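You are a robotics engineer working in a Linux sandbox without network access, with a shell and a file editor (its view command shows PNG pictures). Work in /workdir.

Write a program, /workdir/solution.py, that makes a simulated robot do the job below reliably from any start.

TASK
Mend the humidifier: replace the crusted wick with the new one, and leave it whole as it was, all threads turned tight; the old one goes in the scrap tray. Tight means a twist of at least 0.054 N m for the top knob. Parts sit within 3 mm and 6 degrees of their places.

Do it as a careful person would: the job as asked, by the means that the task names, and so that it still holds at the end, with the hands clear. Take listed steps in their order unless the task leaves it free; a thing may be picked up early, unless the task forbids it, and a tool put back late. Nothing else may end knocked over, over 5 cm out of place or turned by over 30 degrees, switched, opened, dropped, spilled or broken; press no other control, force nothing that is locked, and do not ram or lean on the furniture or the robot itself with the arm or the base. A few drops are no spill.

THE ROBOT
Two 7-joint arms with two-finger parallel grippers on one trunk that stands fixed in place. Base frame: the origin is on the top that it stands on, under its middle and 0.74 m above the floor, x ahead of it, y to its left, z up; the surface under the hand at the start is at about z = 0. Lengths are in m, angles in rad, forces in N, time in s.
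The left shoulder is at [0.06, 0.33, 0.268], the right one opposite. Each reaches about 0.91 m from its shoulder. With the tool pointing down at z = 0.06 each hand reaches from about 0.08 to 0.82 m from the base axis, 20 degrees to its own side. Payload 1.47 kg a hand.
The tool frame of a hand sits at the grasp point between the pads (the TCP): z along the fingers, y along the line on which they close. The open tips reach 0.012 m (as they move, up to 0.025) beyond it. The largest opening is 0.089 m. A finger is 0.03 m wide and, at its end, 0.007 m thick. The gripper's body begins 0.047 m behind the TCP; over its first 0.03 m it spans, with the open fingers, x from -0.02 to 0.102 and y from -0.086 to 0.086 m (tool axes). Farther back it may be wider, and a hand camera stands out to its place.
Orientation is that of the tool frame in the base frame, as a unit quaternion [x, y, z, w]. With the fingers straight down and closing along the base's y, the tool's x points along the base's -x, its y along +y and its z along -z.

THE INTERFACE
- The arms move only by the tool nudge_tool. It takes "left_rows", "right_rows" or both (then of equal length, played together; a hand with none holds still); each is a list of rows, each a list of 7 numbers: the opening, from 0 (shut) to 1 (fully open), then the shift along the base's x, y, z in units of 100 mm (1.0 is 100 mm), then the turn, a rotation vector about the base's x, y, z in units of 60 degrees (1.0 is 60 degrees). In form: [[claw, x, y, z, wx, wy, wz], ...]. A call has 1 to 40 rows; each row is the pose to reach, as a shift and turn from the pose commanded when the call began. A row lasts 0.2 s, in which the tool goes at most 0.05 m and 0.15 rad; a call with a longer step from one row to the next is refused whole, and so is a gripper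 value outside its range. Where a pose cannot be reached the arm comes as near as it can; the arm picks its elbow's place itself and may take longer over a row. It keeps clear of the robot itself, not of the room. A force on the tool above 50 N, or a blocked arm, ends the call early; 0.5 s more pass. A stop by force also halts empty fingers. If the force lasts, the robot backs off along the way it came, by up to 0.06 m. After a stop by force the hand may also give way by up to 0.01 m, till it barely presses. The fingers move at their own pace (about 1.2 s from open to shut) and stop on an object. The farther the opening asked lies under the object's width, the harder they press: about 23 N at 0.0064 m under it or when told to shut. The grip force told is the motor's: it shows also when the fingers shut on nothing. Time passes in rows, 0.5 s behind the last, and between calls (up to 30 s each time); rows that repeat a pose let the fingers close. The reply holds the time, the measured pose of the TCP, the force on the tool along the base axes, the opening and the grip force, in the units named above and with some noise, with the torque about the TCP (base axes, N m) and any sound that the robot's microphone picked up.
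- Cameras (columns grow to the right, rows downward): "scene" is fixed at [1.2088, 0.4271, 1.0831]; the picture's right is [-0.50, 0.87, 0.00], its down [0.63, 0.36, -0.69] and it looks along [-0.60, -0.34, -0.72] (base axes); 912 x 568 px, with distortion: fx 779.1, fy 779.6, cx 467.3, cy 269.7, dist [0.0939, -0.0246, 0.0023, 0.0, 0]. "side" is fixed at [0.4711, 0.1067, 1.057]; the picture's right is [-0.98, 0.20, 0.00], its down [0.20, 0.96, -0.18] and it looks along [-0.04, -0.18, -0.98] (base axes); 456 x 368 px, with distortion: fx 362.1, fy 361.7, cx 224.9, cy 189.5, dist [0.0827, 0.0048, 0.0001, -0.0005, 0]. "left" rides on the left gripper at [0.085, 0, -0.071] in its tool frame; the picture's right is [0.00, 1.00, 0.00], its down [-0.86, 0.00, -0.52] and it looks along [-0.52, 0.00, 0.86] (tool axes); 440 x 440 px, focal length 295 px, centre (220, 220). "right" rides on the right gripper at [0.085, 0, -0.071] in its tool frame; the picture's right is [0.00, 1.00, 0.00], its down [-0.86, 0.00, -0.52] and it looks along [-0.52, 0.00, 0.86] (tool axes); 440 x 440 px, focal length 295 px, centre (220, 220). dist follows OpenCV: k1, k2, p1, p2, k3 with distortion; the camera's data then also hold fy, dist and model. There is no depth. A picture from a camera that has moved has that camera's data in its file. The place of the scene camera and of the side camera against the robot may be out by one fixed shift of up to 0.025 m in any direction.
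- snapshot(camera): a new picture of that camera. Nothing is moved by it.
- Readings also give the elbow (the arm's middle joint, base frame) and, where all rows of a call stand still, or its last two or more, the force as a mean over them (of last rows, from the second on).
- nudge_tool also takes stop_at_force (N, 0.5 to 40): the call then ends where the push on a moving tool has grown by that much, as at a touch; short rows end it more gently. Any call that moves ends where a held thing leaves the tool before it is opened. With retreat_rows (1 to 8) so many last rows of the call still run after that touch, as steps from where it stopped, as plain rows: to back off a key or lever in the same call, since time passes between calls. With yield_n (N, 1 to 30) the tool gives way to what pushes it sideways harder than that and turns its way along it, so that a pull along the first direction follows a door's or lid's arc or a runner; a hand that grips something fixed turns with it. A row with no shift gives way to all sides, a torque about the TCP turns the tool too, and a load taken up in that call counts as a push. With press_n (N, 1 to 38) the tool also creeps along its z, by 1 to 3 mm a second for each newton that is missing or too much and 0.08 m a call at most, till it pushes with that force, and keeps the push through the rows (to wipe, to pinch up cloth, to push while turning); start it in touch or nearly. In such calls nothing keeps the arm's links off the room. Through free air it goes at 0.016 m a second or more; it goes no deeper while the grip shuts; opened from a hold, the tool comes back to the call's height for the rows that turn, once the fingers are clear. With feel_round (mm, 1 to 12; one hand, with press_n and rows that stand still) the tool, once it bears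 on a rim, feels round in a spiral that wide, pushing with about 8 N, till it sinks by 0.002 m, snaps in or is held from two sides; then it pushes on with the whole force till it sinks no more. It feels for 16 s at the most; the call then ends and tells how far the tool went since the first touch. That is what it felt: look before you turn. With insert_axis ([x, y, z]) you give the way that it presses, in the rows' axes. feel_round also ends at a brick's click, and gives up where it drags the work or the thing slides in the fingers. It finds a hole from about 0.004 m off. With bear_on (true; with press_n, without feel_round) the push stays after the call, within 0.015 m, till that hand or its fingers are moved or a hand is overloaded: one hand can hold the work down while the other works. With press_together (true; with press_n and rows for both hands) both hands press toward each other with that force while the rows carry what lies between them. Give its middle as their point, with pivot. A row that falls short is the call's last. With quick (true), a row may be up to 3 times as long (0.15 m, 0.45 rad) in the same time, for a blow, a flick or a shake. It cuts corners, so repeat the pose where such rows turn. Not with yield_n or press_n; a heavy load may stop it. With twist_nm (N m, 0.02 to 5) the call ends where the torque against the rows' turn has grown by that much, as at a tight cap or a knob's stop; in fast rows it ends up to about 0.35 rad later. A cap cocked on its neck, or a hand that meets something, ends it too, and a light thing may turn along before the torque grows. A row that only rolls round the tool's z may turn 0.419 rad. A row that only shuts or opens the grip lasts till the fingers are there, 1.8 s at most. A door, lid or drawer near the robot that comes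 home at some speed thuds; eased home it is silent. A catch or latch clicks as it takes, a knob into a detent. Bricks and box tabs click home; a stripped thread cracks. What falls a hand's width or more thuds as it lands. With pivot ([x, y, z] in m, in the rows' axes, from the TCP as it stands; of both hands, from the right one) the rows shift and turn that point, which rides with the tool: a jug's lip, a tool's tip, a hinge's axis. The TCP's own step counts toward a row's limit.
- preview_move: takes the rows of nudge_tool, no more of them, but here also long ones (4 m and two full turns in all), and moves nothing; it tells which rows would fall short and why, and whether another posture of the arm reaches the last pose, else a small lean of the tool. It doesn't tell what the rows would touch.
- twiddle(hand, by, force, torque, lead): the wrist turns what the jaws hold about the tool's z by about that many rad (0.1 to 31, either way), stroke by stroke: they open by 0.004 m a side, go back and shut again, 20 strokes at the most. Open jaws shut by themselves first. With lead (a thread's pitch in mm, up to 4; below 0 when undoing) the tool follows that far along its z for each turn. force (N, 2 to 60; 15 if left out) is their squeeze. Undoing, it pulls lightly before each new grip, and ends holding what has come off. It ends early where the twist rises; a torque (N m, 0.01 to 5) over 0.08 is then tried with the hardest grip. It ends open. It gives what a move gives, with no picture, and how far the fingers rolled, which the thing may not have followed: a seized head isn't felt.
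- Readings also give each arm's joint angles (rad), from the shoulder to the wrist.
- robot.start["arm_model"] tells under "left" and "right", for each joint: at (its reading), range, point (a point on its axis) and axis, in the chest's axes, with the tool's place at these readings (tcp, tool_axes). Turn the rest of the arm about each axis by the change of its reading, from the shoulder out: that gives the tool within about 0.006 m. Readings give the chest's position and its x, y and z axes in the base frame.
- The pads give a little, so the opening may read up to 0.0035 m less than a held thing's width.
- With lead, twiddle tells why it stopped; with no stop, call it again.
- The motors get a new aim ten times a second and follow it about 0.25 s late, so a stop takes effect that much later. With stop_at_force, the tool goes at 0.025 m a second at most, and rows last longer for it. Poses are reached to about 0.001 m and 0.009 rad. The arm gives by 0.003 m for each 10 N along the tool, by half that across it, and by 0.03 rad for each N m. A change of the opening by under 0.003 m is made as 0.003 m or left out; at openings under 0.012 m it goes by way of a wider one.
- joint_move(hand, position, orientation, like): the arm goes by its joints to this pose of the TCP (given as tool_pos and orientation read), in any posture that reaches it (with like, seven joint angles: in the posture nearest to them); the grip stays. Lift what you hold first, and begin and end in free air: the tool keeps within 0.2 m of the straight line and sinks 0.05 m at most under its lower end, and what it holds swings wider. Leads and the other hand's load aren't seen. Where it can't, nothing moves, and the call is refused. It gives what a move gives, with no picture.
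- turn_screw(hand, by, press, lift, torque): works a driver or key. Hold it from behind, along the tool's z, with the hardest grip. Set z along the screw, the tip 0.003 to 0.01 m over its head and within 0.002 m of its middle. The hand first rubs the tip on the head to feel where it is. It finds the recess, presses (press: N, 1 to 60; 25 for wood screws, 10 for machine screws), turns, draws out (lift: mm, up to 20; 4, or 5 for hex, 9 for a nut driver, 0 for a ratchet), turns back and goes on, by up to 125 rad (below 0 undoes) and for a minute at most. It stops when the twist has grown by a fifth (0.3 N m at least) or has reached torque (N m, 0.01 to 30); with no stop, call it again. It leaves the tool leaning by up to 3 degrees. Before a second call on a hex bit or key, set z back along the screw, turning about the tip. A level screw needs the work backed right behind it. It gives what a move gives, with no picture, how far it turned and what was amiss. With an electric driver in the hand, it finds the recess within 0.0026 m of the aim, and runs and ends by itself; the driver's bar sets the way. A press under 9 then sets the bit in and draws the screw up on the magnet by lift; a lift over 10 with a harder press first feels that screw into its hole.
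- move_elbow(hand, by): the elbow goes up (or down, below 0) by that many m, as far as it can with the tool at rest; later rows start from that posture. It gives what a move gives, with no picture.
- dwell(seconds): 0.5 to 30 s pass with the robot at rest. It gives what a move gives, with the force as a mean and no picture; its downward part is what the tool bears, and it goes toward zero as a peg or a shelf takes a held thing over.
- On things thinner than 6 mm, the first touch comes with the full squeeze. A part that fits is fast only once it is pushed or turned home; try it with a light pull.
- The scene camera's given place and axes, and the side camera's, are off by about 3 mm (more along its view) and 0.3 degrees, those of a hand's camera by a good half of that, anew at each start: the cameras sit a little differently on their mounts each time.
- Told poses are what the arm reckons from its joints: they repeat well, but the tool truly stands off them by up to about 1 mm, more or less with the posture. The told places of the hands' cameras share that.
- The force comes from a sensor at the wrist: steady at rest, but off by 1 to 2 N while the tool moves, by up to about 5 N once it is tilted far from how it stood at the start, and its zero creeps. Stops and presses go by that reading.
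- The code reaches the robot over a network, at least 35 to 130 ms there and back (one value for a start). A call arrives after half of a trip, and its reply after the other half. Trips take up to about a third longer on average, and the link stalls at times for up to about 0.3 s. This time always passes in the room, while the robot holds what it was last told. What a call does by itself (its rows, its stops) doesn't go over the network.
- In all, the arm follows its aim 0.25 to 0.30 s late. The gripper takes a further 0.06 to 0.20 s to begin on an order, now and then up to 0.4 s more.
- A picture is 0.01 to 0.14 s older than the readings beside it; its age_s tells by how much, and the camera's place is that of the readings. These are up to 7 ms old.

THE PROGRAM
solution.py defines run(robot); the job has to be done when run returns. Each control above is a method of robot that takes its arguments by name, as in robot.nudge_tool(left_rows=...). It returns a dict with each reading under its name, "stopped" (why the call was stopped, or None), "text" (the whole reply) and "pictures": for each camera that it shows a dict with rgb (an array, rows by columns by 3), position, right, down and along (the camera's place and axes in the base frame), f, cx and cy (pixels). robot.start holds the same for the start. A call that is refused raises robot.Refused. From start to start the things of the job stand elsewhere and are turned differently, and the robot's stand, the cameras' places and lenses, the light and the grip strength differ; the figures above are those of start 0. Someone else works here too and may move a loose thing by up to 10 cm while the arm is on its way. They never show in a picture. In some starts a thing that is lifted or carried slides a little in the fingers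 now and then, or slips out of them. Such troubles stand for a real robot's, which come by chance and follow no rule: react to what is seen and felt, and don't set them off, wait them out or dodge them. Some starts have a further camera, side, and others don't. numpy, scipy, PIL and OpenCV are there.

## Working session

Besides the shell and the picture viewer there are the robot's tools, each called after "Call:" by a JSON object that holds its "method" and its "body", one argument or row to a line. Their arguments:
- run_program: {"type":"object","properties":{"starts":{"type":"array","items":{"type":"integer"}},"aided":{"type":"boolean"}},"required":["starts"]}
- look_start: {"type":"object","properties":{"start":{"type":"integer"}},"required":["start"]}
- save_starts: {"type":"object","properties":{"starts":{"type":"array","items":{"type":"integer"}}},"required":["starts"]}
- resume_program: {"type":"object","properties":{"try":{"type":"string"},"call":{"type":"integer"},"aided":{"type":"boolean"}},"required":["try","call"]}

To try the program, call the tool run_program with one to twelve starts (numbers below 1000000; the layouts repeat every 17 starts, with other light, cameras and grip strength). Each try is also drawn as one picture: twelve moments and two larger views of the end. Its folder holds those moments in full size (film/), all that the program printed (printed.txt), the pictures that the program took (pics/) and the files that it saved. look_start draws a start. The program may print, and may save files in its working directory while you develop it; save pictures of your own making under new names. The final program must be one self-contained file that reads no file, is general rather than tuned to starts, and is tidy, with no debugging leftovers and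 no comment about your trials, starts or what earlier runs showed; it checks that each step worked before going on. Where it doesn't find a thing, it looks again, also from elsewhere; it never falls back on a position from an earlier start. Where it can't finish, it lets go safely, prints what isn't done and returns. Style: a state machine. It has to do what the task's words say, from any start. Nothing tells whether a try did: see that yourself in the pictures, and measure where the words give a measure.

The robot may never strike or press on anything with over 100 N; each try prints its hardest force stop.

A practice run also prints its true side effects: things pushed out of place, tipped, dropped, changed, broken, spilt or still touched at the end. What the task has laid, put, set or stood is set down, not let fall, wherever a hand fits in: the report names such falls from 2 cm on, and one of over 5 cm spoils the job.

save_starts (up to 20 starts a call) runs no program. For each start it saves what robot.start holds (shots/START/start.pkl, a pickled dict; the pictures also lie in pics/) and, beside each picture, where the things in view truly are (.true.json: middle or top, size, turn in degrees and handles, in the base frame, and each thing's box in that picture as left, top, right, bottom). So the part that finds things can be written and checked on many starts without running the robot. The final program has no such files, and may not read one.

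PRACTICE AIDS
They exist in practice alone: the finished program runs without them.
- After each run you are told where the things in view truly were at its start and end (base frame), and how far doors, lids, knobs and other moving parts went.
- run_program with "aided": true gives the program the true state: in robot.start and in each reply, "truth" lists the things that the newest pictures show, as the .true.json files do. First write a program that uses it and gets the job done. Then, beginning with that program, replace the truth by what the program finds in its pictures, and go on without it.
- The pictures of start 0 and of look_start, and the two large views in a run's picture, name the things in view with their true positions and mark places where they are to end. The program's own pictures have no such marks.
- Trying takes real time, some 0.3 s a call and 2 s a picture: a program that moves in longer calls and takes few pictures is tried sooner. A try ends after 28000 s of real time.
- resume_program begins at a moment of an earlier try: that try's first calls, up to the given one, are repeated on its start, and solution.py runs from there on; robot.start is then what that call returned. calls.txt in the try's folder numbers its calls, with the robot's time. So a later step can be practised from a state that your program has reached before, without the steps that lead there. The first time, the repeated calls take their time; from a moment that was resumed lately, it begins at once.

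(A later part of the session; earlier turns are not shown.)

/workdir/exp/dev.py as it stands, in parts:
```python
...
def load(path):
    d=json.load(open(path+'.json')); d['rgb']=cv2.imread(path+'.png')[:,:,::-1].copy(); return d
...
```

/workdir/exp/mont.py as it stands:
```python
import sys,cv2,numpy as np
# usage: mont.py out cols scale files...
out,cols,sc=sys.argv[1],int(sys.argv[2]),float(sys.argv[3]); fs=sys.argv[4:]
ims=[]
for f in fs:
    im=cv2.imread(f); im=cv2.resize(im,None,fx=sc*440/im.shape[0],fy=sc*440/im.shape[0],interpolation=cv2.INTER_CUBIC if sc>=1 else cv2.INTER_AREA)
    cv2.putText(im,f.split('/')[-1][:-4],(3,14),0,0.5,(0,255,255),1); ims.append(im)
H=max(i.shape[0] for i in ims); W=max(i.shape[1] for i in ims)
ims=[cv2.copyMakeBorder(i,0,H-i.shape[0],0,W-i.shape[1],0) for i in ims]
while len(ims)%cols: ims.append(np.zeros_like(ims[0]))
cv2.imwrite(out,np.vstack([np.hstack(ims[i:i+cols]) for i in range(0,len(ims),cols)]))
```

View /workdir/tmp/a.png

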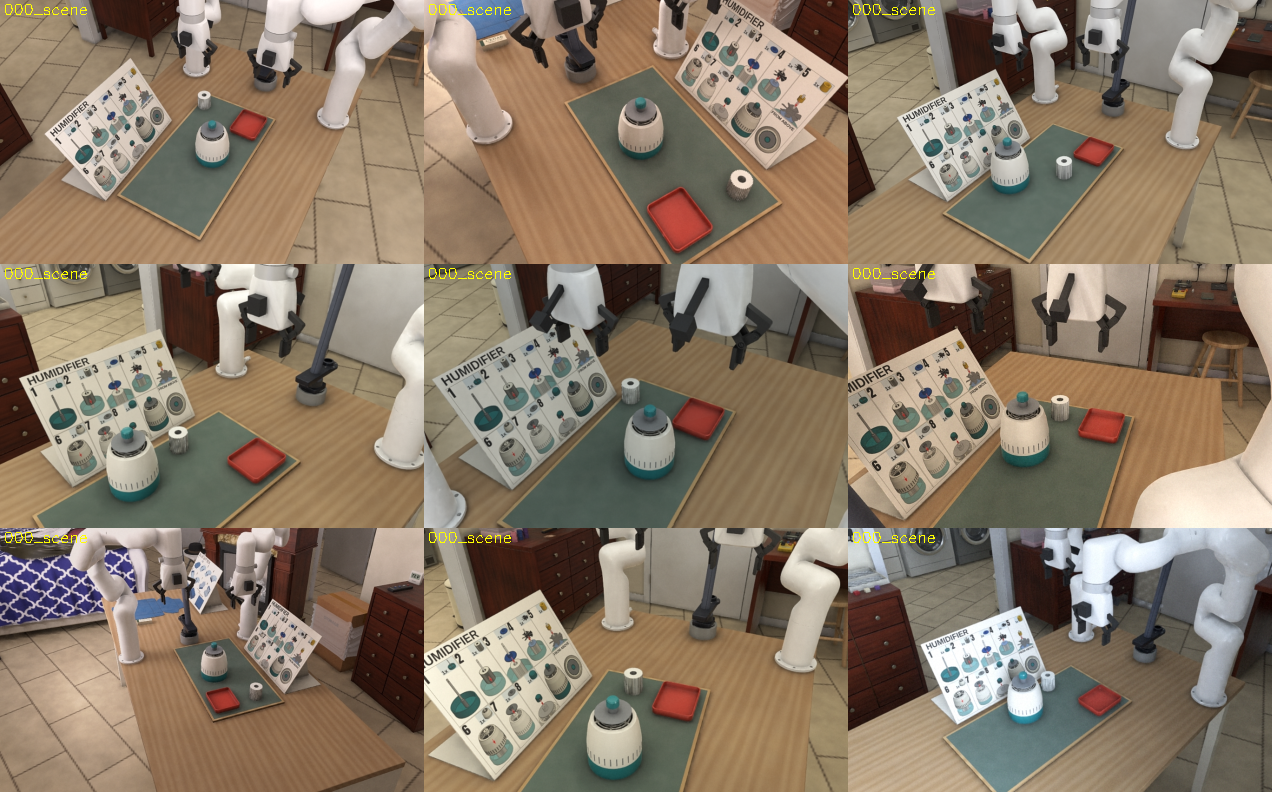

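```bash
cd /workdir && cat > exp/tab.py <<'E'
import json,glob,pickle,numpy as np
for s in range(17):
    T={}
    for f in glob.glob(f'shots/{s}/pics/*.true.json'):
        d=json.load(open(f)); 
        for t in (d if isinstance(d,list) else d['things']): T[t['name']]=t
    st=pickle.load(open(f'shots/{s}/start.pkl','rb'))
    g=lambda n:(T[n]['centre'][:2],T[n]['yaw']) if n in T else None
    print(s,'H',g('humidifier water bowl'),'W',g('new wick')[0],'T',g('scrap tray'),'B',g('humidifier project board'),'L',g('humidifier leaflet'),'cam',np.round(st['pictures']['scene']['position'],2),np.round(st['pictures']['side']['position'],2), [n for n in T if n not in ('humidifier water bowl','new wick','wick retainer','fan cartridge','humidifier housing','air deflector','top knob','scrap','scrap tray','humidifier project board','humidifier leaflet')])
print(st.keys()); print(json.dumps(st['arm_model'],default=lambda x:np.round(x,4).tolist())); print(st['text'])
E
python3 exp/tab.py; python3 exp/mont.py tmp/a.png 6 0.6 shots/{0..16}/pics/000_side.png
```

```text
0 H ([0.479, 0.002], 177.0) W [0.264, -0.163] T ([0.283, 0.055], -180.0) B ([0.488, -0.029], -180.0) L ([0.617, -0.32], -177.0) cam [1.21 0.43 1.08] [0.47 0.11 1.06] []
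1 H ([0.642, -0.007], -146.0) W [0.381, -0.048] T ([0.424, 0.059], -177.0) B None L ([0.559, -0.338], 179.0) cam [1.37 0.4  0.92] [ 1.22 -0.23  1.11] []
2 H ([0.356, 0.006], 14.0) W [0.622, 0.127] T None B ([0.402, 0.045], -2.0) L ([0.407, 0.339], -1.0) cam [ 0.88 -0.32  0.86] [ 0.52 -0.1   1.38] []
3 H ([0.574, 0.044], 177.0) W [0.377, -0.127] T ([0.404, 0.097], -179.0) B None L None cam [1.02 0.32 0.91] [1.4  0.53 1.52] []
4 H ([0.621, -0.083], 167.0) W [0.496, 0.05] T ([0.336, 0.082], 180.0) B ([0.541, -0.004], 180.0) L ([0.581, -0.288], 178.0) cam [1.32 0.56 0.85] [ 0.56 -0.01  1.02] []
5 H ([0.667, -0.085], -137.0) W [0.505, -0.108] T ([0.388, 0.085], 180.0) B ([0.592, -0.001], 180.0) L ([0.578, -0.29], -179.0) cam [0.97 0.54 0.73] [0.55 0.51 1.3 ] ['fan spacer']
6 H ([0.432, 0.012], 9.0) W [0.611, 0.187] T None B ([0.422, 0.047], 2.0) L ([0.401, 0.337], 0.0) cam [-0.09 -0.31  0.73] [ 1.22 -0.65  1.44] []
7 H ([0.503, -0.015], 151.0) W [0.334, -0.152] T ([0.333, 0.053], -176.0) B ([0.543, -0.019], -176.0) L ([0.504, -0.344], 179.0) cam [1.1  0.19 0.69] [0.55 0.04 1.03] ['fan spacer']
8 H ([0.548, -0.101], 176.0) W [0.307, -0.157] T ([0.322, 0.064], 179.0) B ([0.526, -0.024], 179.0) L ([0.513, -0.328], -179.0) cam [1.13 0.78 0.81] [0.72 0.23 0.96] []
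9 H ([0.461, 0.1], -39.0) W [0.649, 0.073] T ([0.63, -0.062], 0.0) B ([0.424, 0.021], 0.0) L ([0.402, 0.329], -4.0) cam [-0.22 -0.24  0.62] [ 0.55 -0.37  1.34] ['fan spacer']
10 H ([0.366, 0.009], 34.0) W [0.587, 0.118] T ([0.566, -0.029], 0.0) B ([0.36, 0.055], 0.0) L ([0.395, 0.345], 1.0) cam [ 1.67 -0.48  1.03] [0.62 0.01 1.36] []
11 H ([0.68, -0.013], 140.0) W [0.431, -0.084] T ([0.437, 0.052], -174.0) B None L None cam [1.18 0.29 0.68] [0.46 0.41 1.31] ['fan spacer']
12 H ([0.603, -0.065], -152.0) W [0.555, 0.064] T ([0.39, 0.093], -178.0) B ([0.598, 0.016], -178.0) L ([0.576, -0.287], 177.0) cam [1.06 0.31 0.77] [0.59 0.53 1.28] []
13 H ([0.439, -0.094], 147.0) W [0.315, -0.048] T ([0.285, 0.094], 173.0) B ([0.478, -0.015], 173.0) L ([0.544, -0.336], -177.0) cam [1.12 0.34 0.63] [0.57 0.32 1.  ] ['fan spacer']
14 H ([0.536, 0.024], 167.0) W [0.428, 0.047] T ([0.382, 0.149], 173.0) B ([0.575, 0.04], 173.0) L ([0.533, -0.29], -180.0) cam [1.17 0.4  1.13] [ 0.7  -0.38  0.85] []
15 H ([0.614, -0.089], -150.0) W [0.461, -0.137] T ([0.386, 0.066], 179.0) B ([0.589, -0.023], 179.0) L ([0.607, -0.311], 179.0) cam [1.2  0.71 0.92] [0.56 0.34 0.98] []
16 H ([0.528, -0.018], -167.0) W [0.389, -0.132] T ([0.375, 0.079], 174.0) B ([0.57, -0.025], 174.0) L ([0.585, -0.338], 178.0) cam [1.17 0.19 0.71] [0.57 0.33 1.  ] []
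dict_keys(['stopped', 'text', 'time_s', 'left_tool_pos', 'left_orientation', 'left_wrist_force', 'left_wrist_torque', 'left_opening', 'left_grip_force', 'left_joint angles', 'left_elbow', 'right_tool_pos', 'right_orientation', 'right_wrist_force', 'right_wrist_torque', 'right_opening', 'right_grip_force', 'right_joint angles', 'right_elbow', 'chest position', 'chest axes', 'pictures', 'arm_model'])
{"left": {"at": [1.08472, -0.55135, -0.43214, 2.18812, -0.22358, 1.4659, -2.40698], "range": [[-3.05433, 3.05433], [-2.02458, 2.05949], [-3.05433, 3.05433], [-0.05236, 3.15905], [-3.05433, 3.05433], [-1.65806, 3.10669], [-3.05433, 3.05433]], "point": [[0.06, 0.33, 0.0], [0.06, 0.33, 0.0], [-0.0117, 0.4657, 0.2496], [0.0267, 0.4401, 0.2746], [0.2969, 0.2192, 0.3138], [0.2969, 0.2192, 0.3138], [0.3533, 0.1684, 0.2168]], "axis": [[0.0, 0.0, -1.0], [0.8842, 0.4671, 0.0], [0.2447, -0.4632, -0.8518], [0.6364, 0.7395, -0.2194], [-0.7382, 0.6664, 0.105], [0.6701, 0.7422, 0.0011], [-0.0005, -0.0011, 1.0]], "slides": [false, false, false, false, false, false, false], "tcp": [0.3534, 0.1686, 0.067], "tool_axes": [[-1.0, -0.0003, -0.0005], [-0.0003, 1.0, 0.0011], [0.0005, 0.0011, -1.0]]}, "right": {"at": [1.02119, -0.3927, -0.34924, 1.98357, -0.13212, 1.53083, -2.43892], "range": [[-3.05433, 3.05433], [-2.02458, 2.05949], [-3.05433, 3.05433], [-0.05236, 3.15905], [-3.05433, 3.05433], [-1.65806, 3.10669], [-3.05433, 3.05433]], "point": [[0.06, -0.33, 0.0], [0.06, -0.33, 0.0], [0.0014, -0.4256, 0.2707], [0.0406, -0.3961, 0.2896], [0.3108, -0.1808, 0.3523], [0.3108, -0.1808, 0.3523], [0.3688, -0.1319, 0.2552]], "axis": [[0.0, 0.0, 1.0], [-0.8528, 0.5223, 0.0], [-0.1999, -0.3264, 0.9239], [-0.6362, 0.7603, 0.131], [0.7628, 0.6453, -0.0412], [-0.6459, 0.7634, -0.0007], [-0.0005, -0.0013, -1.0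]], "slides": [false, false, false, false, false, false, false], "tcp": [0.3687, -0.1321, 0.1054], "tool_axes": [[-1.0, 0.0005, 0.0005], [0.0005, 1.0, -0.0013], [-0.0005, -0.0013, -1.0]]}}
time_s: 0.0
left_tool_pos: [0.3534, 0.1685, 0.3348]
left_orientation: [0.0, 1.0, 0.001, 0.0]
left_wrist_force: [0.0, 0.0, 0.0]
left_wrist_torque: [0.0, 0.0, 0.0]
left_opening: 0.0887
left_grip_force: 0.0
left_joint angles: [1.086, -0.552, -0.433, 2.189, -0.223, 1.466, -2.407]
left_elbow: [0.027, 0.44, 0.5431]
right_tool_pos: [0.3686, -0.1321, 0.3733]
right_orientation: [0.001, 1.0, -0.001, 0.0]
right_wrist_force: [0.0, 0.0, 0.0]
right_wrist_torque: [0.0, 0.0, 0.0]
right_opening: 0.0887
right_grip_force: 0.1
right_joint angles: [1.021, -0.393, -0.349, 1.983, -0.133, 1.531, -2.438]
right_elbow: [0.04, -0.3962, 0.5581]
chest position: [-0.0, -0.0001, 0.268]
chest axes: [[1.0, -0.0004, 0.0], [0.0004, 1.0, 0.0], [0.0, 0.0, 1.0]]
```

View /workdir/tmp/a.png

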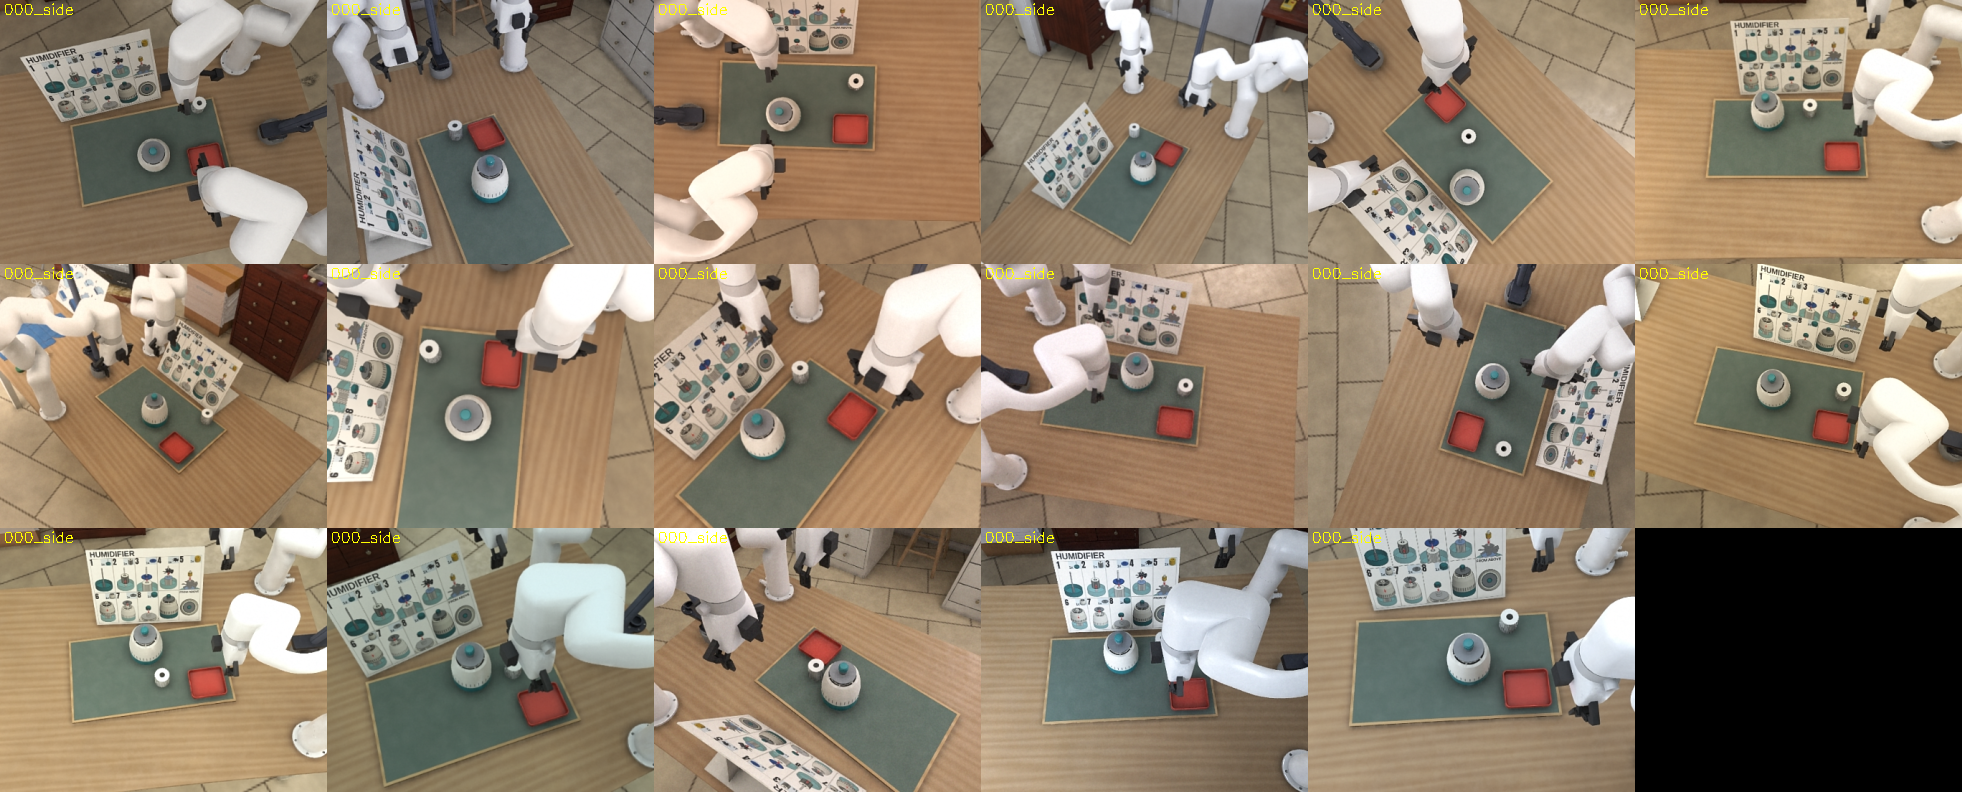

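```bash
cd /workdir && python3 exp/mont.py tmp/a.png 5 0.8 runs/002_start0/pics/{000,003,008,012,015,024}_left.png runs/005_start0/pics/{051,059,066,075,081,083,085,092,095}_left.png; python3 exp/mont.py tmp/b.png 5 0.8 runs/006_start0/pics/{121,123,125,133,137,139,141,143,150,154,159,161,167,174,178}_left.png
```

```text
(no output)
```

View /workdir/tmp/a.png

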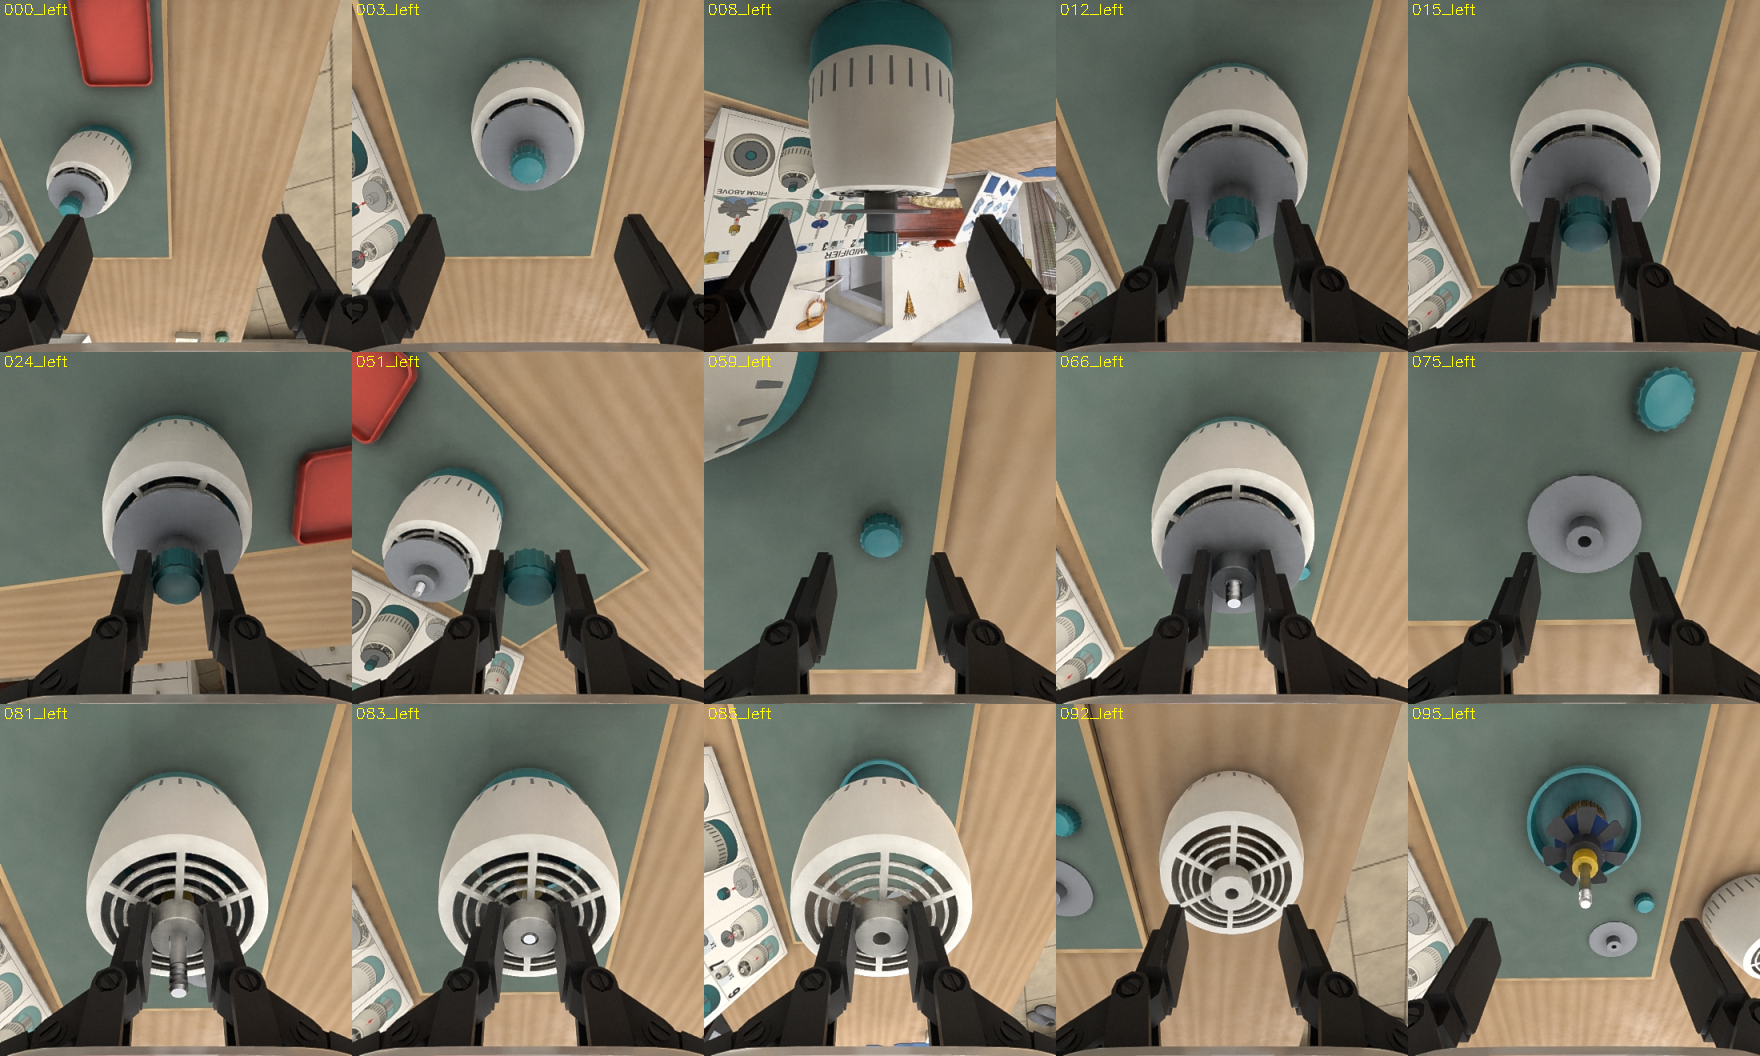

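View /workdir/tmp/b.png

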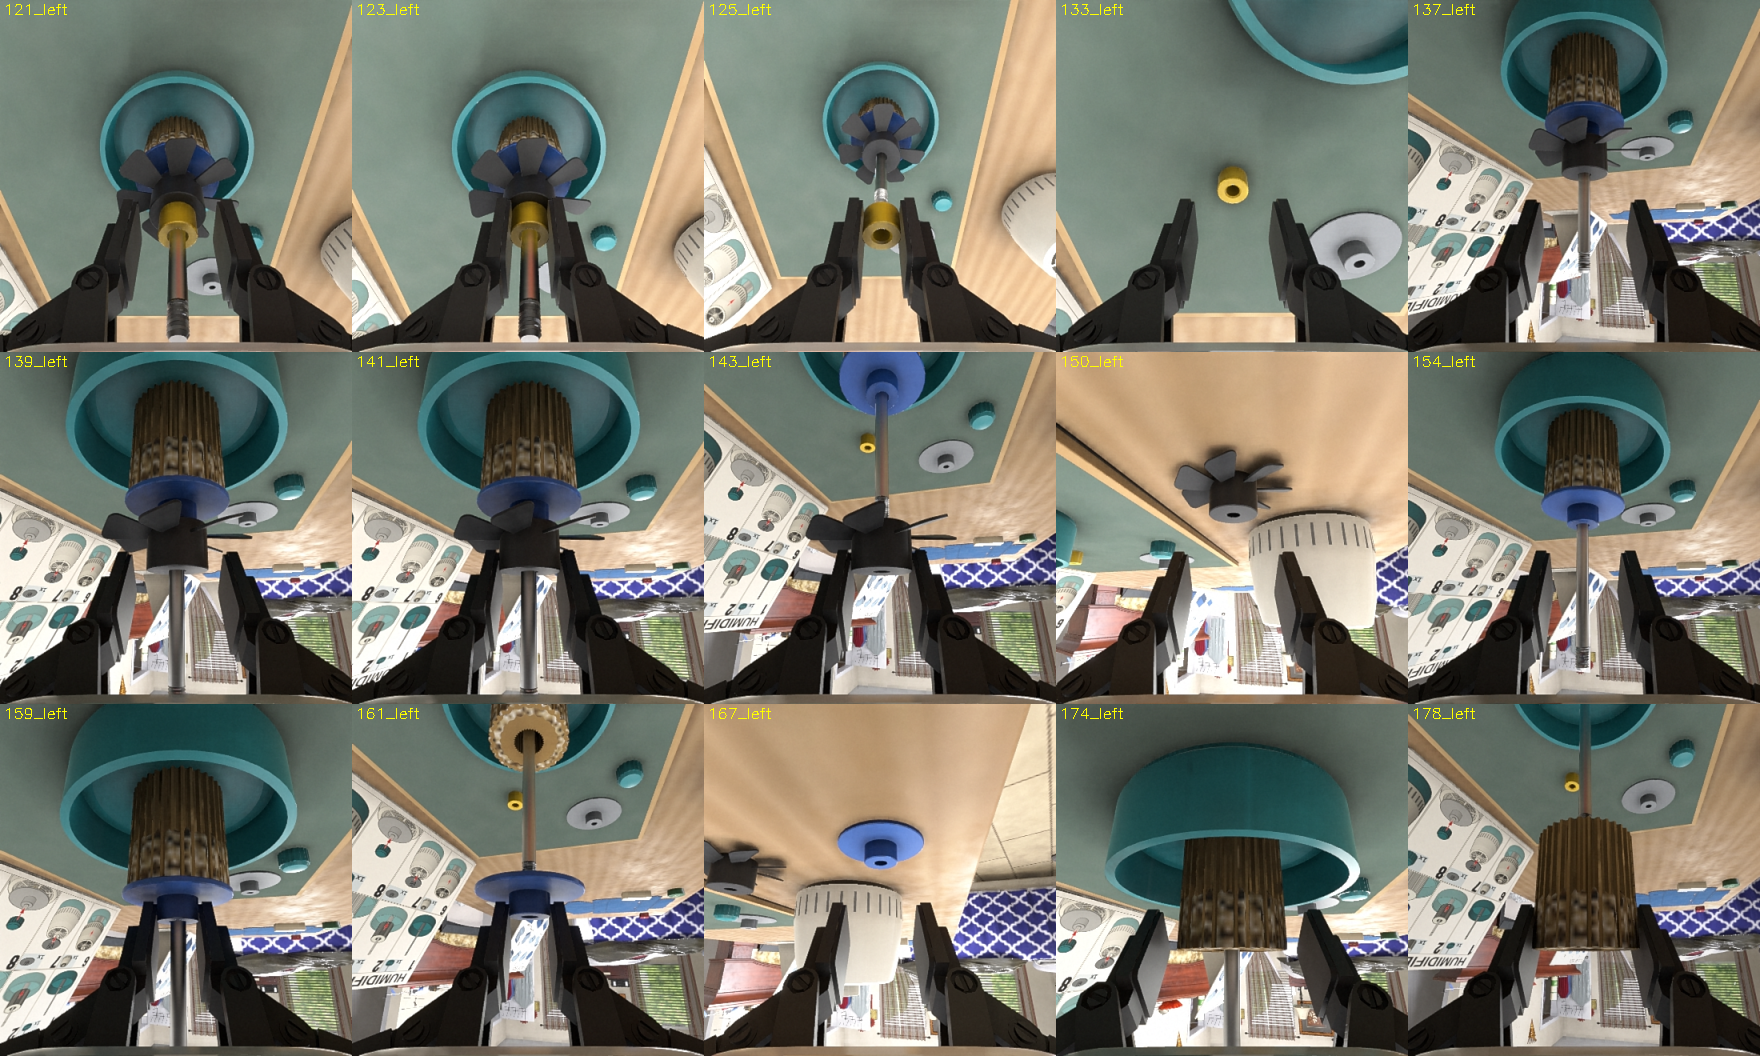

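```bash
cd /workdir && python3 exp/mont.py tmp/a.png 8 0.55 $(for s in 0 1 2 3 4 5 6 7 8 9 10 11 12 13 14 15; do echo shots/$s/pics/000_right.png shots/$s/pics/000_left.png; done); sed -n 1,60p runs/006_start0/printed.txt | cut -c1-200
```

```text
 t 281.5 p [0.4798 0.0024 0.2189] err [ 0.1  0.3 -1.1] F [-0.2, -0.3, 0.0] T [0.03, -0.03, 0.0] op 0.0405 0.0 q [-0.445, 0.986, 1.637, 1.721, -0.979, 1.545, -1.85]
elbow t 283.2 p [0.4797 0.002  0.2199] err [0. 0. 0.] F [0.0, -0.4, 0.1] T [0.06, 0.01, 0.0] op 0.0405 0.1 q [-0.033, 0.293, 0.782, 1.791, -0.222, 1.15, -2.32]
[0.181, 0.2969, 0.538]
-60 (0.283, 0.055) every row is in reach ['stopped', 'text', 'every row is in reach', 'truth', 'pictures']
-60 (0.264, -0.163) every row is in reach ['stopped', 'text', 'every row is in reach', 'truth', 'pictures']
-60 (0.45, 0.3) left hand would fall short: row 1, 2 (row 1: joint 2, 7 at its end (1 is at the shoulder); short by 0.045 m and 0.192 rad; another posture of the arm reaches the last pose) ['stopped',
-30 (0.283, 0.055) every row is in reach 
-30 (0.264, -0.163) every row is in reach 
-30 (0.45, 0.3) every row is in reach 
-15 (0.283, 0.055) every row is in reach 
-15 (0.264, -0.163) every row is in reach 
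-15 (0.45, 0.3) every row is in reach 
20 (0.283, 0.055) every row is in reach 
20 (0.264, -0.163) left hand would fall short: row 1, 2 (row 1: the arm would meet the other arm; short by 0.111 m and 0.314 rad; another posture of the arm reaches the last pose) 
20 (0.45, 0.3) every row is in reach 
90 (0.283, 0.055) every row is in reach 
90 (0.264, -0.163) left hand would fall short: row 1, 2 (row 1: the arm would meet the other arm; short by 0.115 m and 0.716 rad; another posture of the arm reaches the last pose) 
90 (0.45, 0.3) every row is in reach 
spacer t 288.3 p [0.4796 0.0023 0.1429] err [-0.1  0.2 -0.6] F [0.1, -0.3, 0.3] T [0.04, 0.02, 0.0] op 0.0201 23.3 q [-0.005, 0.389, 0.74, 1.908, -0.314, 0.963, -2.267]
    fan spacer [0.48, 0.002, 0.196] [0.02, 0.02, 0.016] 178.0 0 [0.188, 0.204]
STOPPED stopped in row 5 (left hand): the force on the tool changed by as much as was asked; the commanded pose now lies on the row's line, as far along as the tool got
down t 295.2 p [ 0.6105 -0.05    0.0358] err [0. 0. 0.] F [0.0, -0.2, 0.7] T [0.03, 0.0, 0.0] op 0.0201 22.8 q [0.258, 1.0, 0.559, 1.215, -0.531, 1.07, -2.286]
    fan spacer [0.61, -0.05, 0.017] [0.02, 0.02, 0.016] 178.0 0 [0.009, 0.025]
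fan t 301.8 p [0.4417 0.0127 0.22  ] err [-0.8865  0.6939  0.    ] F [0.0, -0.3, -0.1] T [0.02, -0.02, 0.01] op 0.0459 0.1 q [-0.047, -0.257, 0.747, 2.52, -0.66, 0.216, -2.054]
 t 305.1 p [0.4721 0.0048 0.1333] err [-0.4865  0.7939  0.7628] F [-0.1, -0.6, 0.0] T [0.06, -0.04, 0.05] op 0.0459 0.1 q [-0.449, 0.279, 1.152, 2.344, -1.641, 0.471, -1.328]
grip t 306.4 p [0.4721 0.0047 0.1327] err [-0.4865  0.6939  0.1628] F [0.0, -1.2, 0.0] T [0.04, -0.04, 0.04] op 0.0312 22.9 q [-0.447, 0.281, 1.15, 2.342, -1.644, 0.473, -1.326]
    humidifier water bowl [0.48, 0.002, 0.094] [0.124, 0.124, 0.169] 178.0 0 [0.009, 0.178]
    fan cartridge [0.479, 0.003, 0.104] [0.076, 0.078, 0.024] 178.0 0 [0.092, 0.116]
 t 308.9 p [0.4728 0.0038 0.2242] err [ 0.2135 -0.2061 -0.3372] F [-0.1, -0.4, -0.5] T [0.04, -0.03, 0.03] op 0.0312 23.0 q [-0.316, -0.182, 0.983, 2.419, -0.637, 0.227, -2.108]
    humidifier water bowl [0.48, 0.002, 0.094] [0.124, 0.124, 0.169] 178.0 0 [0.009, 0.178]
    fan cartridge [0.479, 0.002, 0.196] [0.076, 0.078, 0.024] 178.0 0 [0.184, 0.208]
    fan spacer [0.61, -0.05, 0.017] [0.02, 0.02, 0.016] 178.0 0 [0.009, 0.025]
STOPPED stopped in row 5 (left hand): the force on the tool changed by as much as was asked; the commanded pose now lies on the row's line, as far along as the tool got
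down t 315.8 p [0.4925 0.2018 0.0409] err [0. 0. 0.] F [-0.1, -0.2, 0.1] T [0.04, -0.03, 0.03] op 0.0312 22.8 q [2.025, -0.675, -1.922, 2.536, -2.405, 0.503, -1.262]
    fan cartridge [0.499, 0.2, 0.012] [0.076, 0.078, 0.024] 178.0 0 [0.0, 0.024]
    fan spacer [0.61, -0.05, 0.017] [0.02, 0.02, 0.016] 178.0 0 [0.009, 0.025]
retainer t 323.0 p [0.443  0.0135 0.2194] err [ 0.6146  1.4401 -0.6   ] F [-0.2, -0.5, -0.1] T [0.04, -0.05, 0.03] op 0.0363 0.0 q [1.232, -0.194, -0.501, 2.456, -1.115, 0.422, -1.744]
 t 326.3 p [0.472  0.0038 0.1098] err [-0.3854 -0.2599  0.0148] F [-0.1, -0.4, 0.0] T [0.04, -0.03, 0.03] op 0.0363 0.1 q [1.201, 0.222, -0.583, 2.311, -1.627, 0.14, -1.15]
grip t 327.8 p [0.4721 0.0039 0.1098] err [-0.2854 -0.1599  0.0148] F [0.0, -0.4, -0.1] T [0.03, -0.06, 0.02] op 0.0213 22.8 q [1.201, 0.223, -0.583, 2.311, -1.628, 0.14, -1.15]
    humidifier water bowl [0.48, 0.002, 0.094] [0.124, 0.124, 0.169] 178.0 0 [0.009, 0.178]
    wick retainer [0.479, 0.002, 0.085] [0.058, 0.058, 0.015] 178.0 0 [0.077, 0.092]
 t 329.8 p [0.4719 0.0044 0.2166] err [-0.4854  0.3401 -0.1852] F [-0.1, -0.2, -0.6] T [0.01, -0.06, 0.0] op 0.0213 22.8 q [1.201, -0.087, -0.513, 2.375, -1.049, 0.356, -1.81]
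    humidifier water bowl [0.479, 0.002, 0.094] [0.124, 0.124, 0.169] 178.0 0 [0.009, 0.178]
    wick retainer [0.479, 0.003, 0.189] [0.058, 0.058, 0.015] 179.0 0 [0.182, 0.197]
STOPPED stopped in row 4 (left hand): the force on the tool changed by as much as was asked; the commanded pose now lies on the row's line, as far along as the tool got
down t 335.8 p [0.4933 0.3216 0.0356] err [0. 0. 0.] F [-0.3, -0.4, 0.4] T [0.04, -0.07, 0.04] op 0.0213 23.2 q [0.586, 0.59, -0.85, 2.704, -0.784, -0.929, -2.635]
    wick retainer [0.501, 0.32, 0.008] [0.058, 0.058, 0.015] 179.0 0 [0.0, 0.015]
crusted t 343.4 p [0.4408 0.0139 0.2194] err [-0.5728  1.5687 -0.6   ] F [-0.2, -0.3, -0.2] T [0.02, -0.05, 0.02] op 0.0696 0.1 q [0.829, -0.18, -0.112, 2.473, -1.005, 0.361, -1.82]
 t 346.9 p [0.4708 0.0057 0.0806] err [-0.5728  1.3687 -0.8594] F [-0.2, -0.4, 0.1] T [0.04, -0.03, 0.03] op 0.0696 0.1 q [0.726, 0.264, -0.082, 2.285, -1.841, 0.236, -0.979]
grip t 348.9 p [0.4706 0.0056 0.0811] err [-0.7728  1.2687 -0.3594] F [-0.2, -0.3, 0.1] T [0.02, -0.04, 0.02] op 0.0513 22.4 q [0.726, 0.262, -0.082, 2.286, -1.841, 0.236, -0.979]
    humidifier water bowl [0.479, 0.002, 0.094] [0.124, 0.124, 0.169] 178.0 0 [0.009, 0.178]
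    crusted wick [0.48, 0.003, 0.047] [0.054, 0.054, 0.06] 178.0 0 [0.017, 0.077]
 t 351.4 p [0.4701 0.005  0.2484] err [-1.2728  0.6687 -0.0594] F [0.1, -0.2, -0.5] T [0.02, -0.02, 0.01] op 0.0513 22.3 q [0.756, -0.145, -0.054, 2.372, -0.845, 0.384, -1.993]
    humidifier water bowl [0.479, 0.002, 0.094] [0.124, 0.124, 0.169] 178.0 0 [0.009, 0.178]
    crusted wick [0.479, 0.003, 0.214] [0.054, 0.054, 0.06] 178.0 0 [0.184, 0.245]
```

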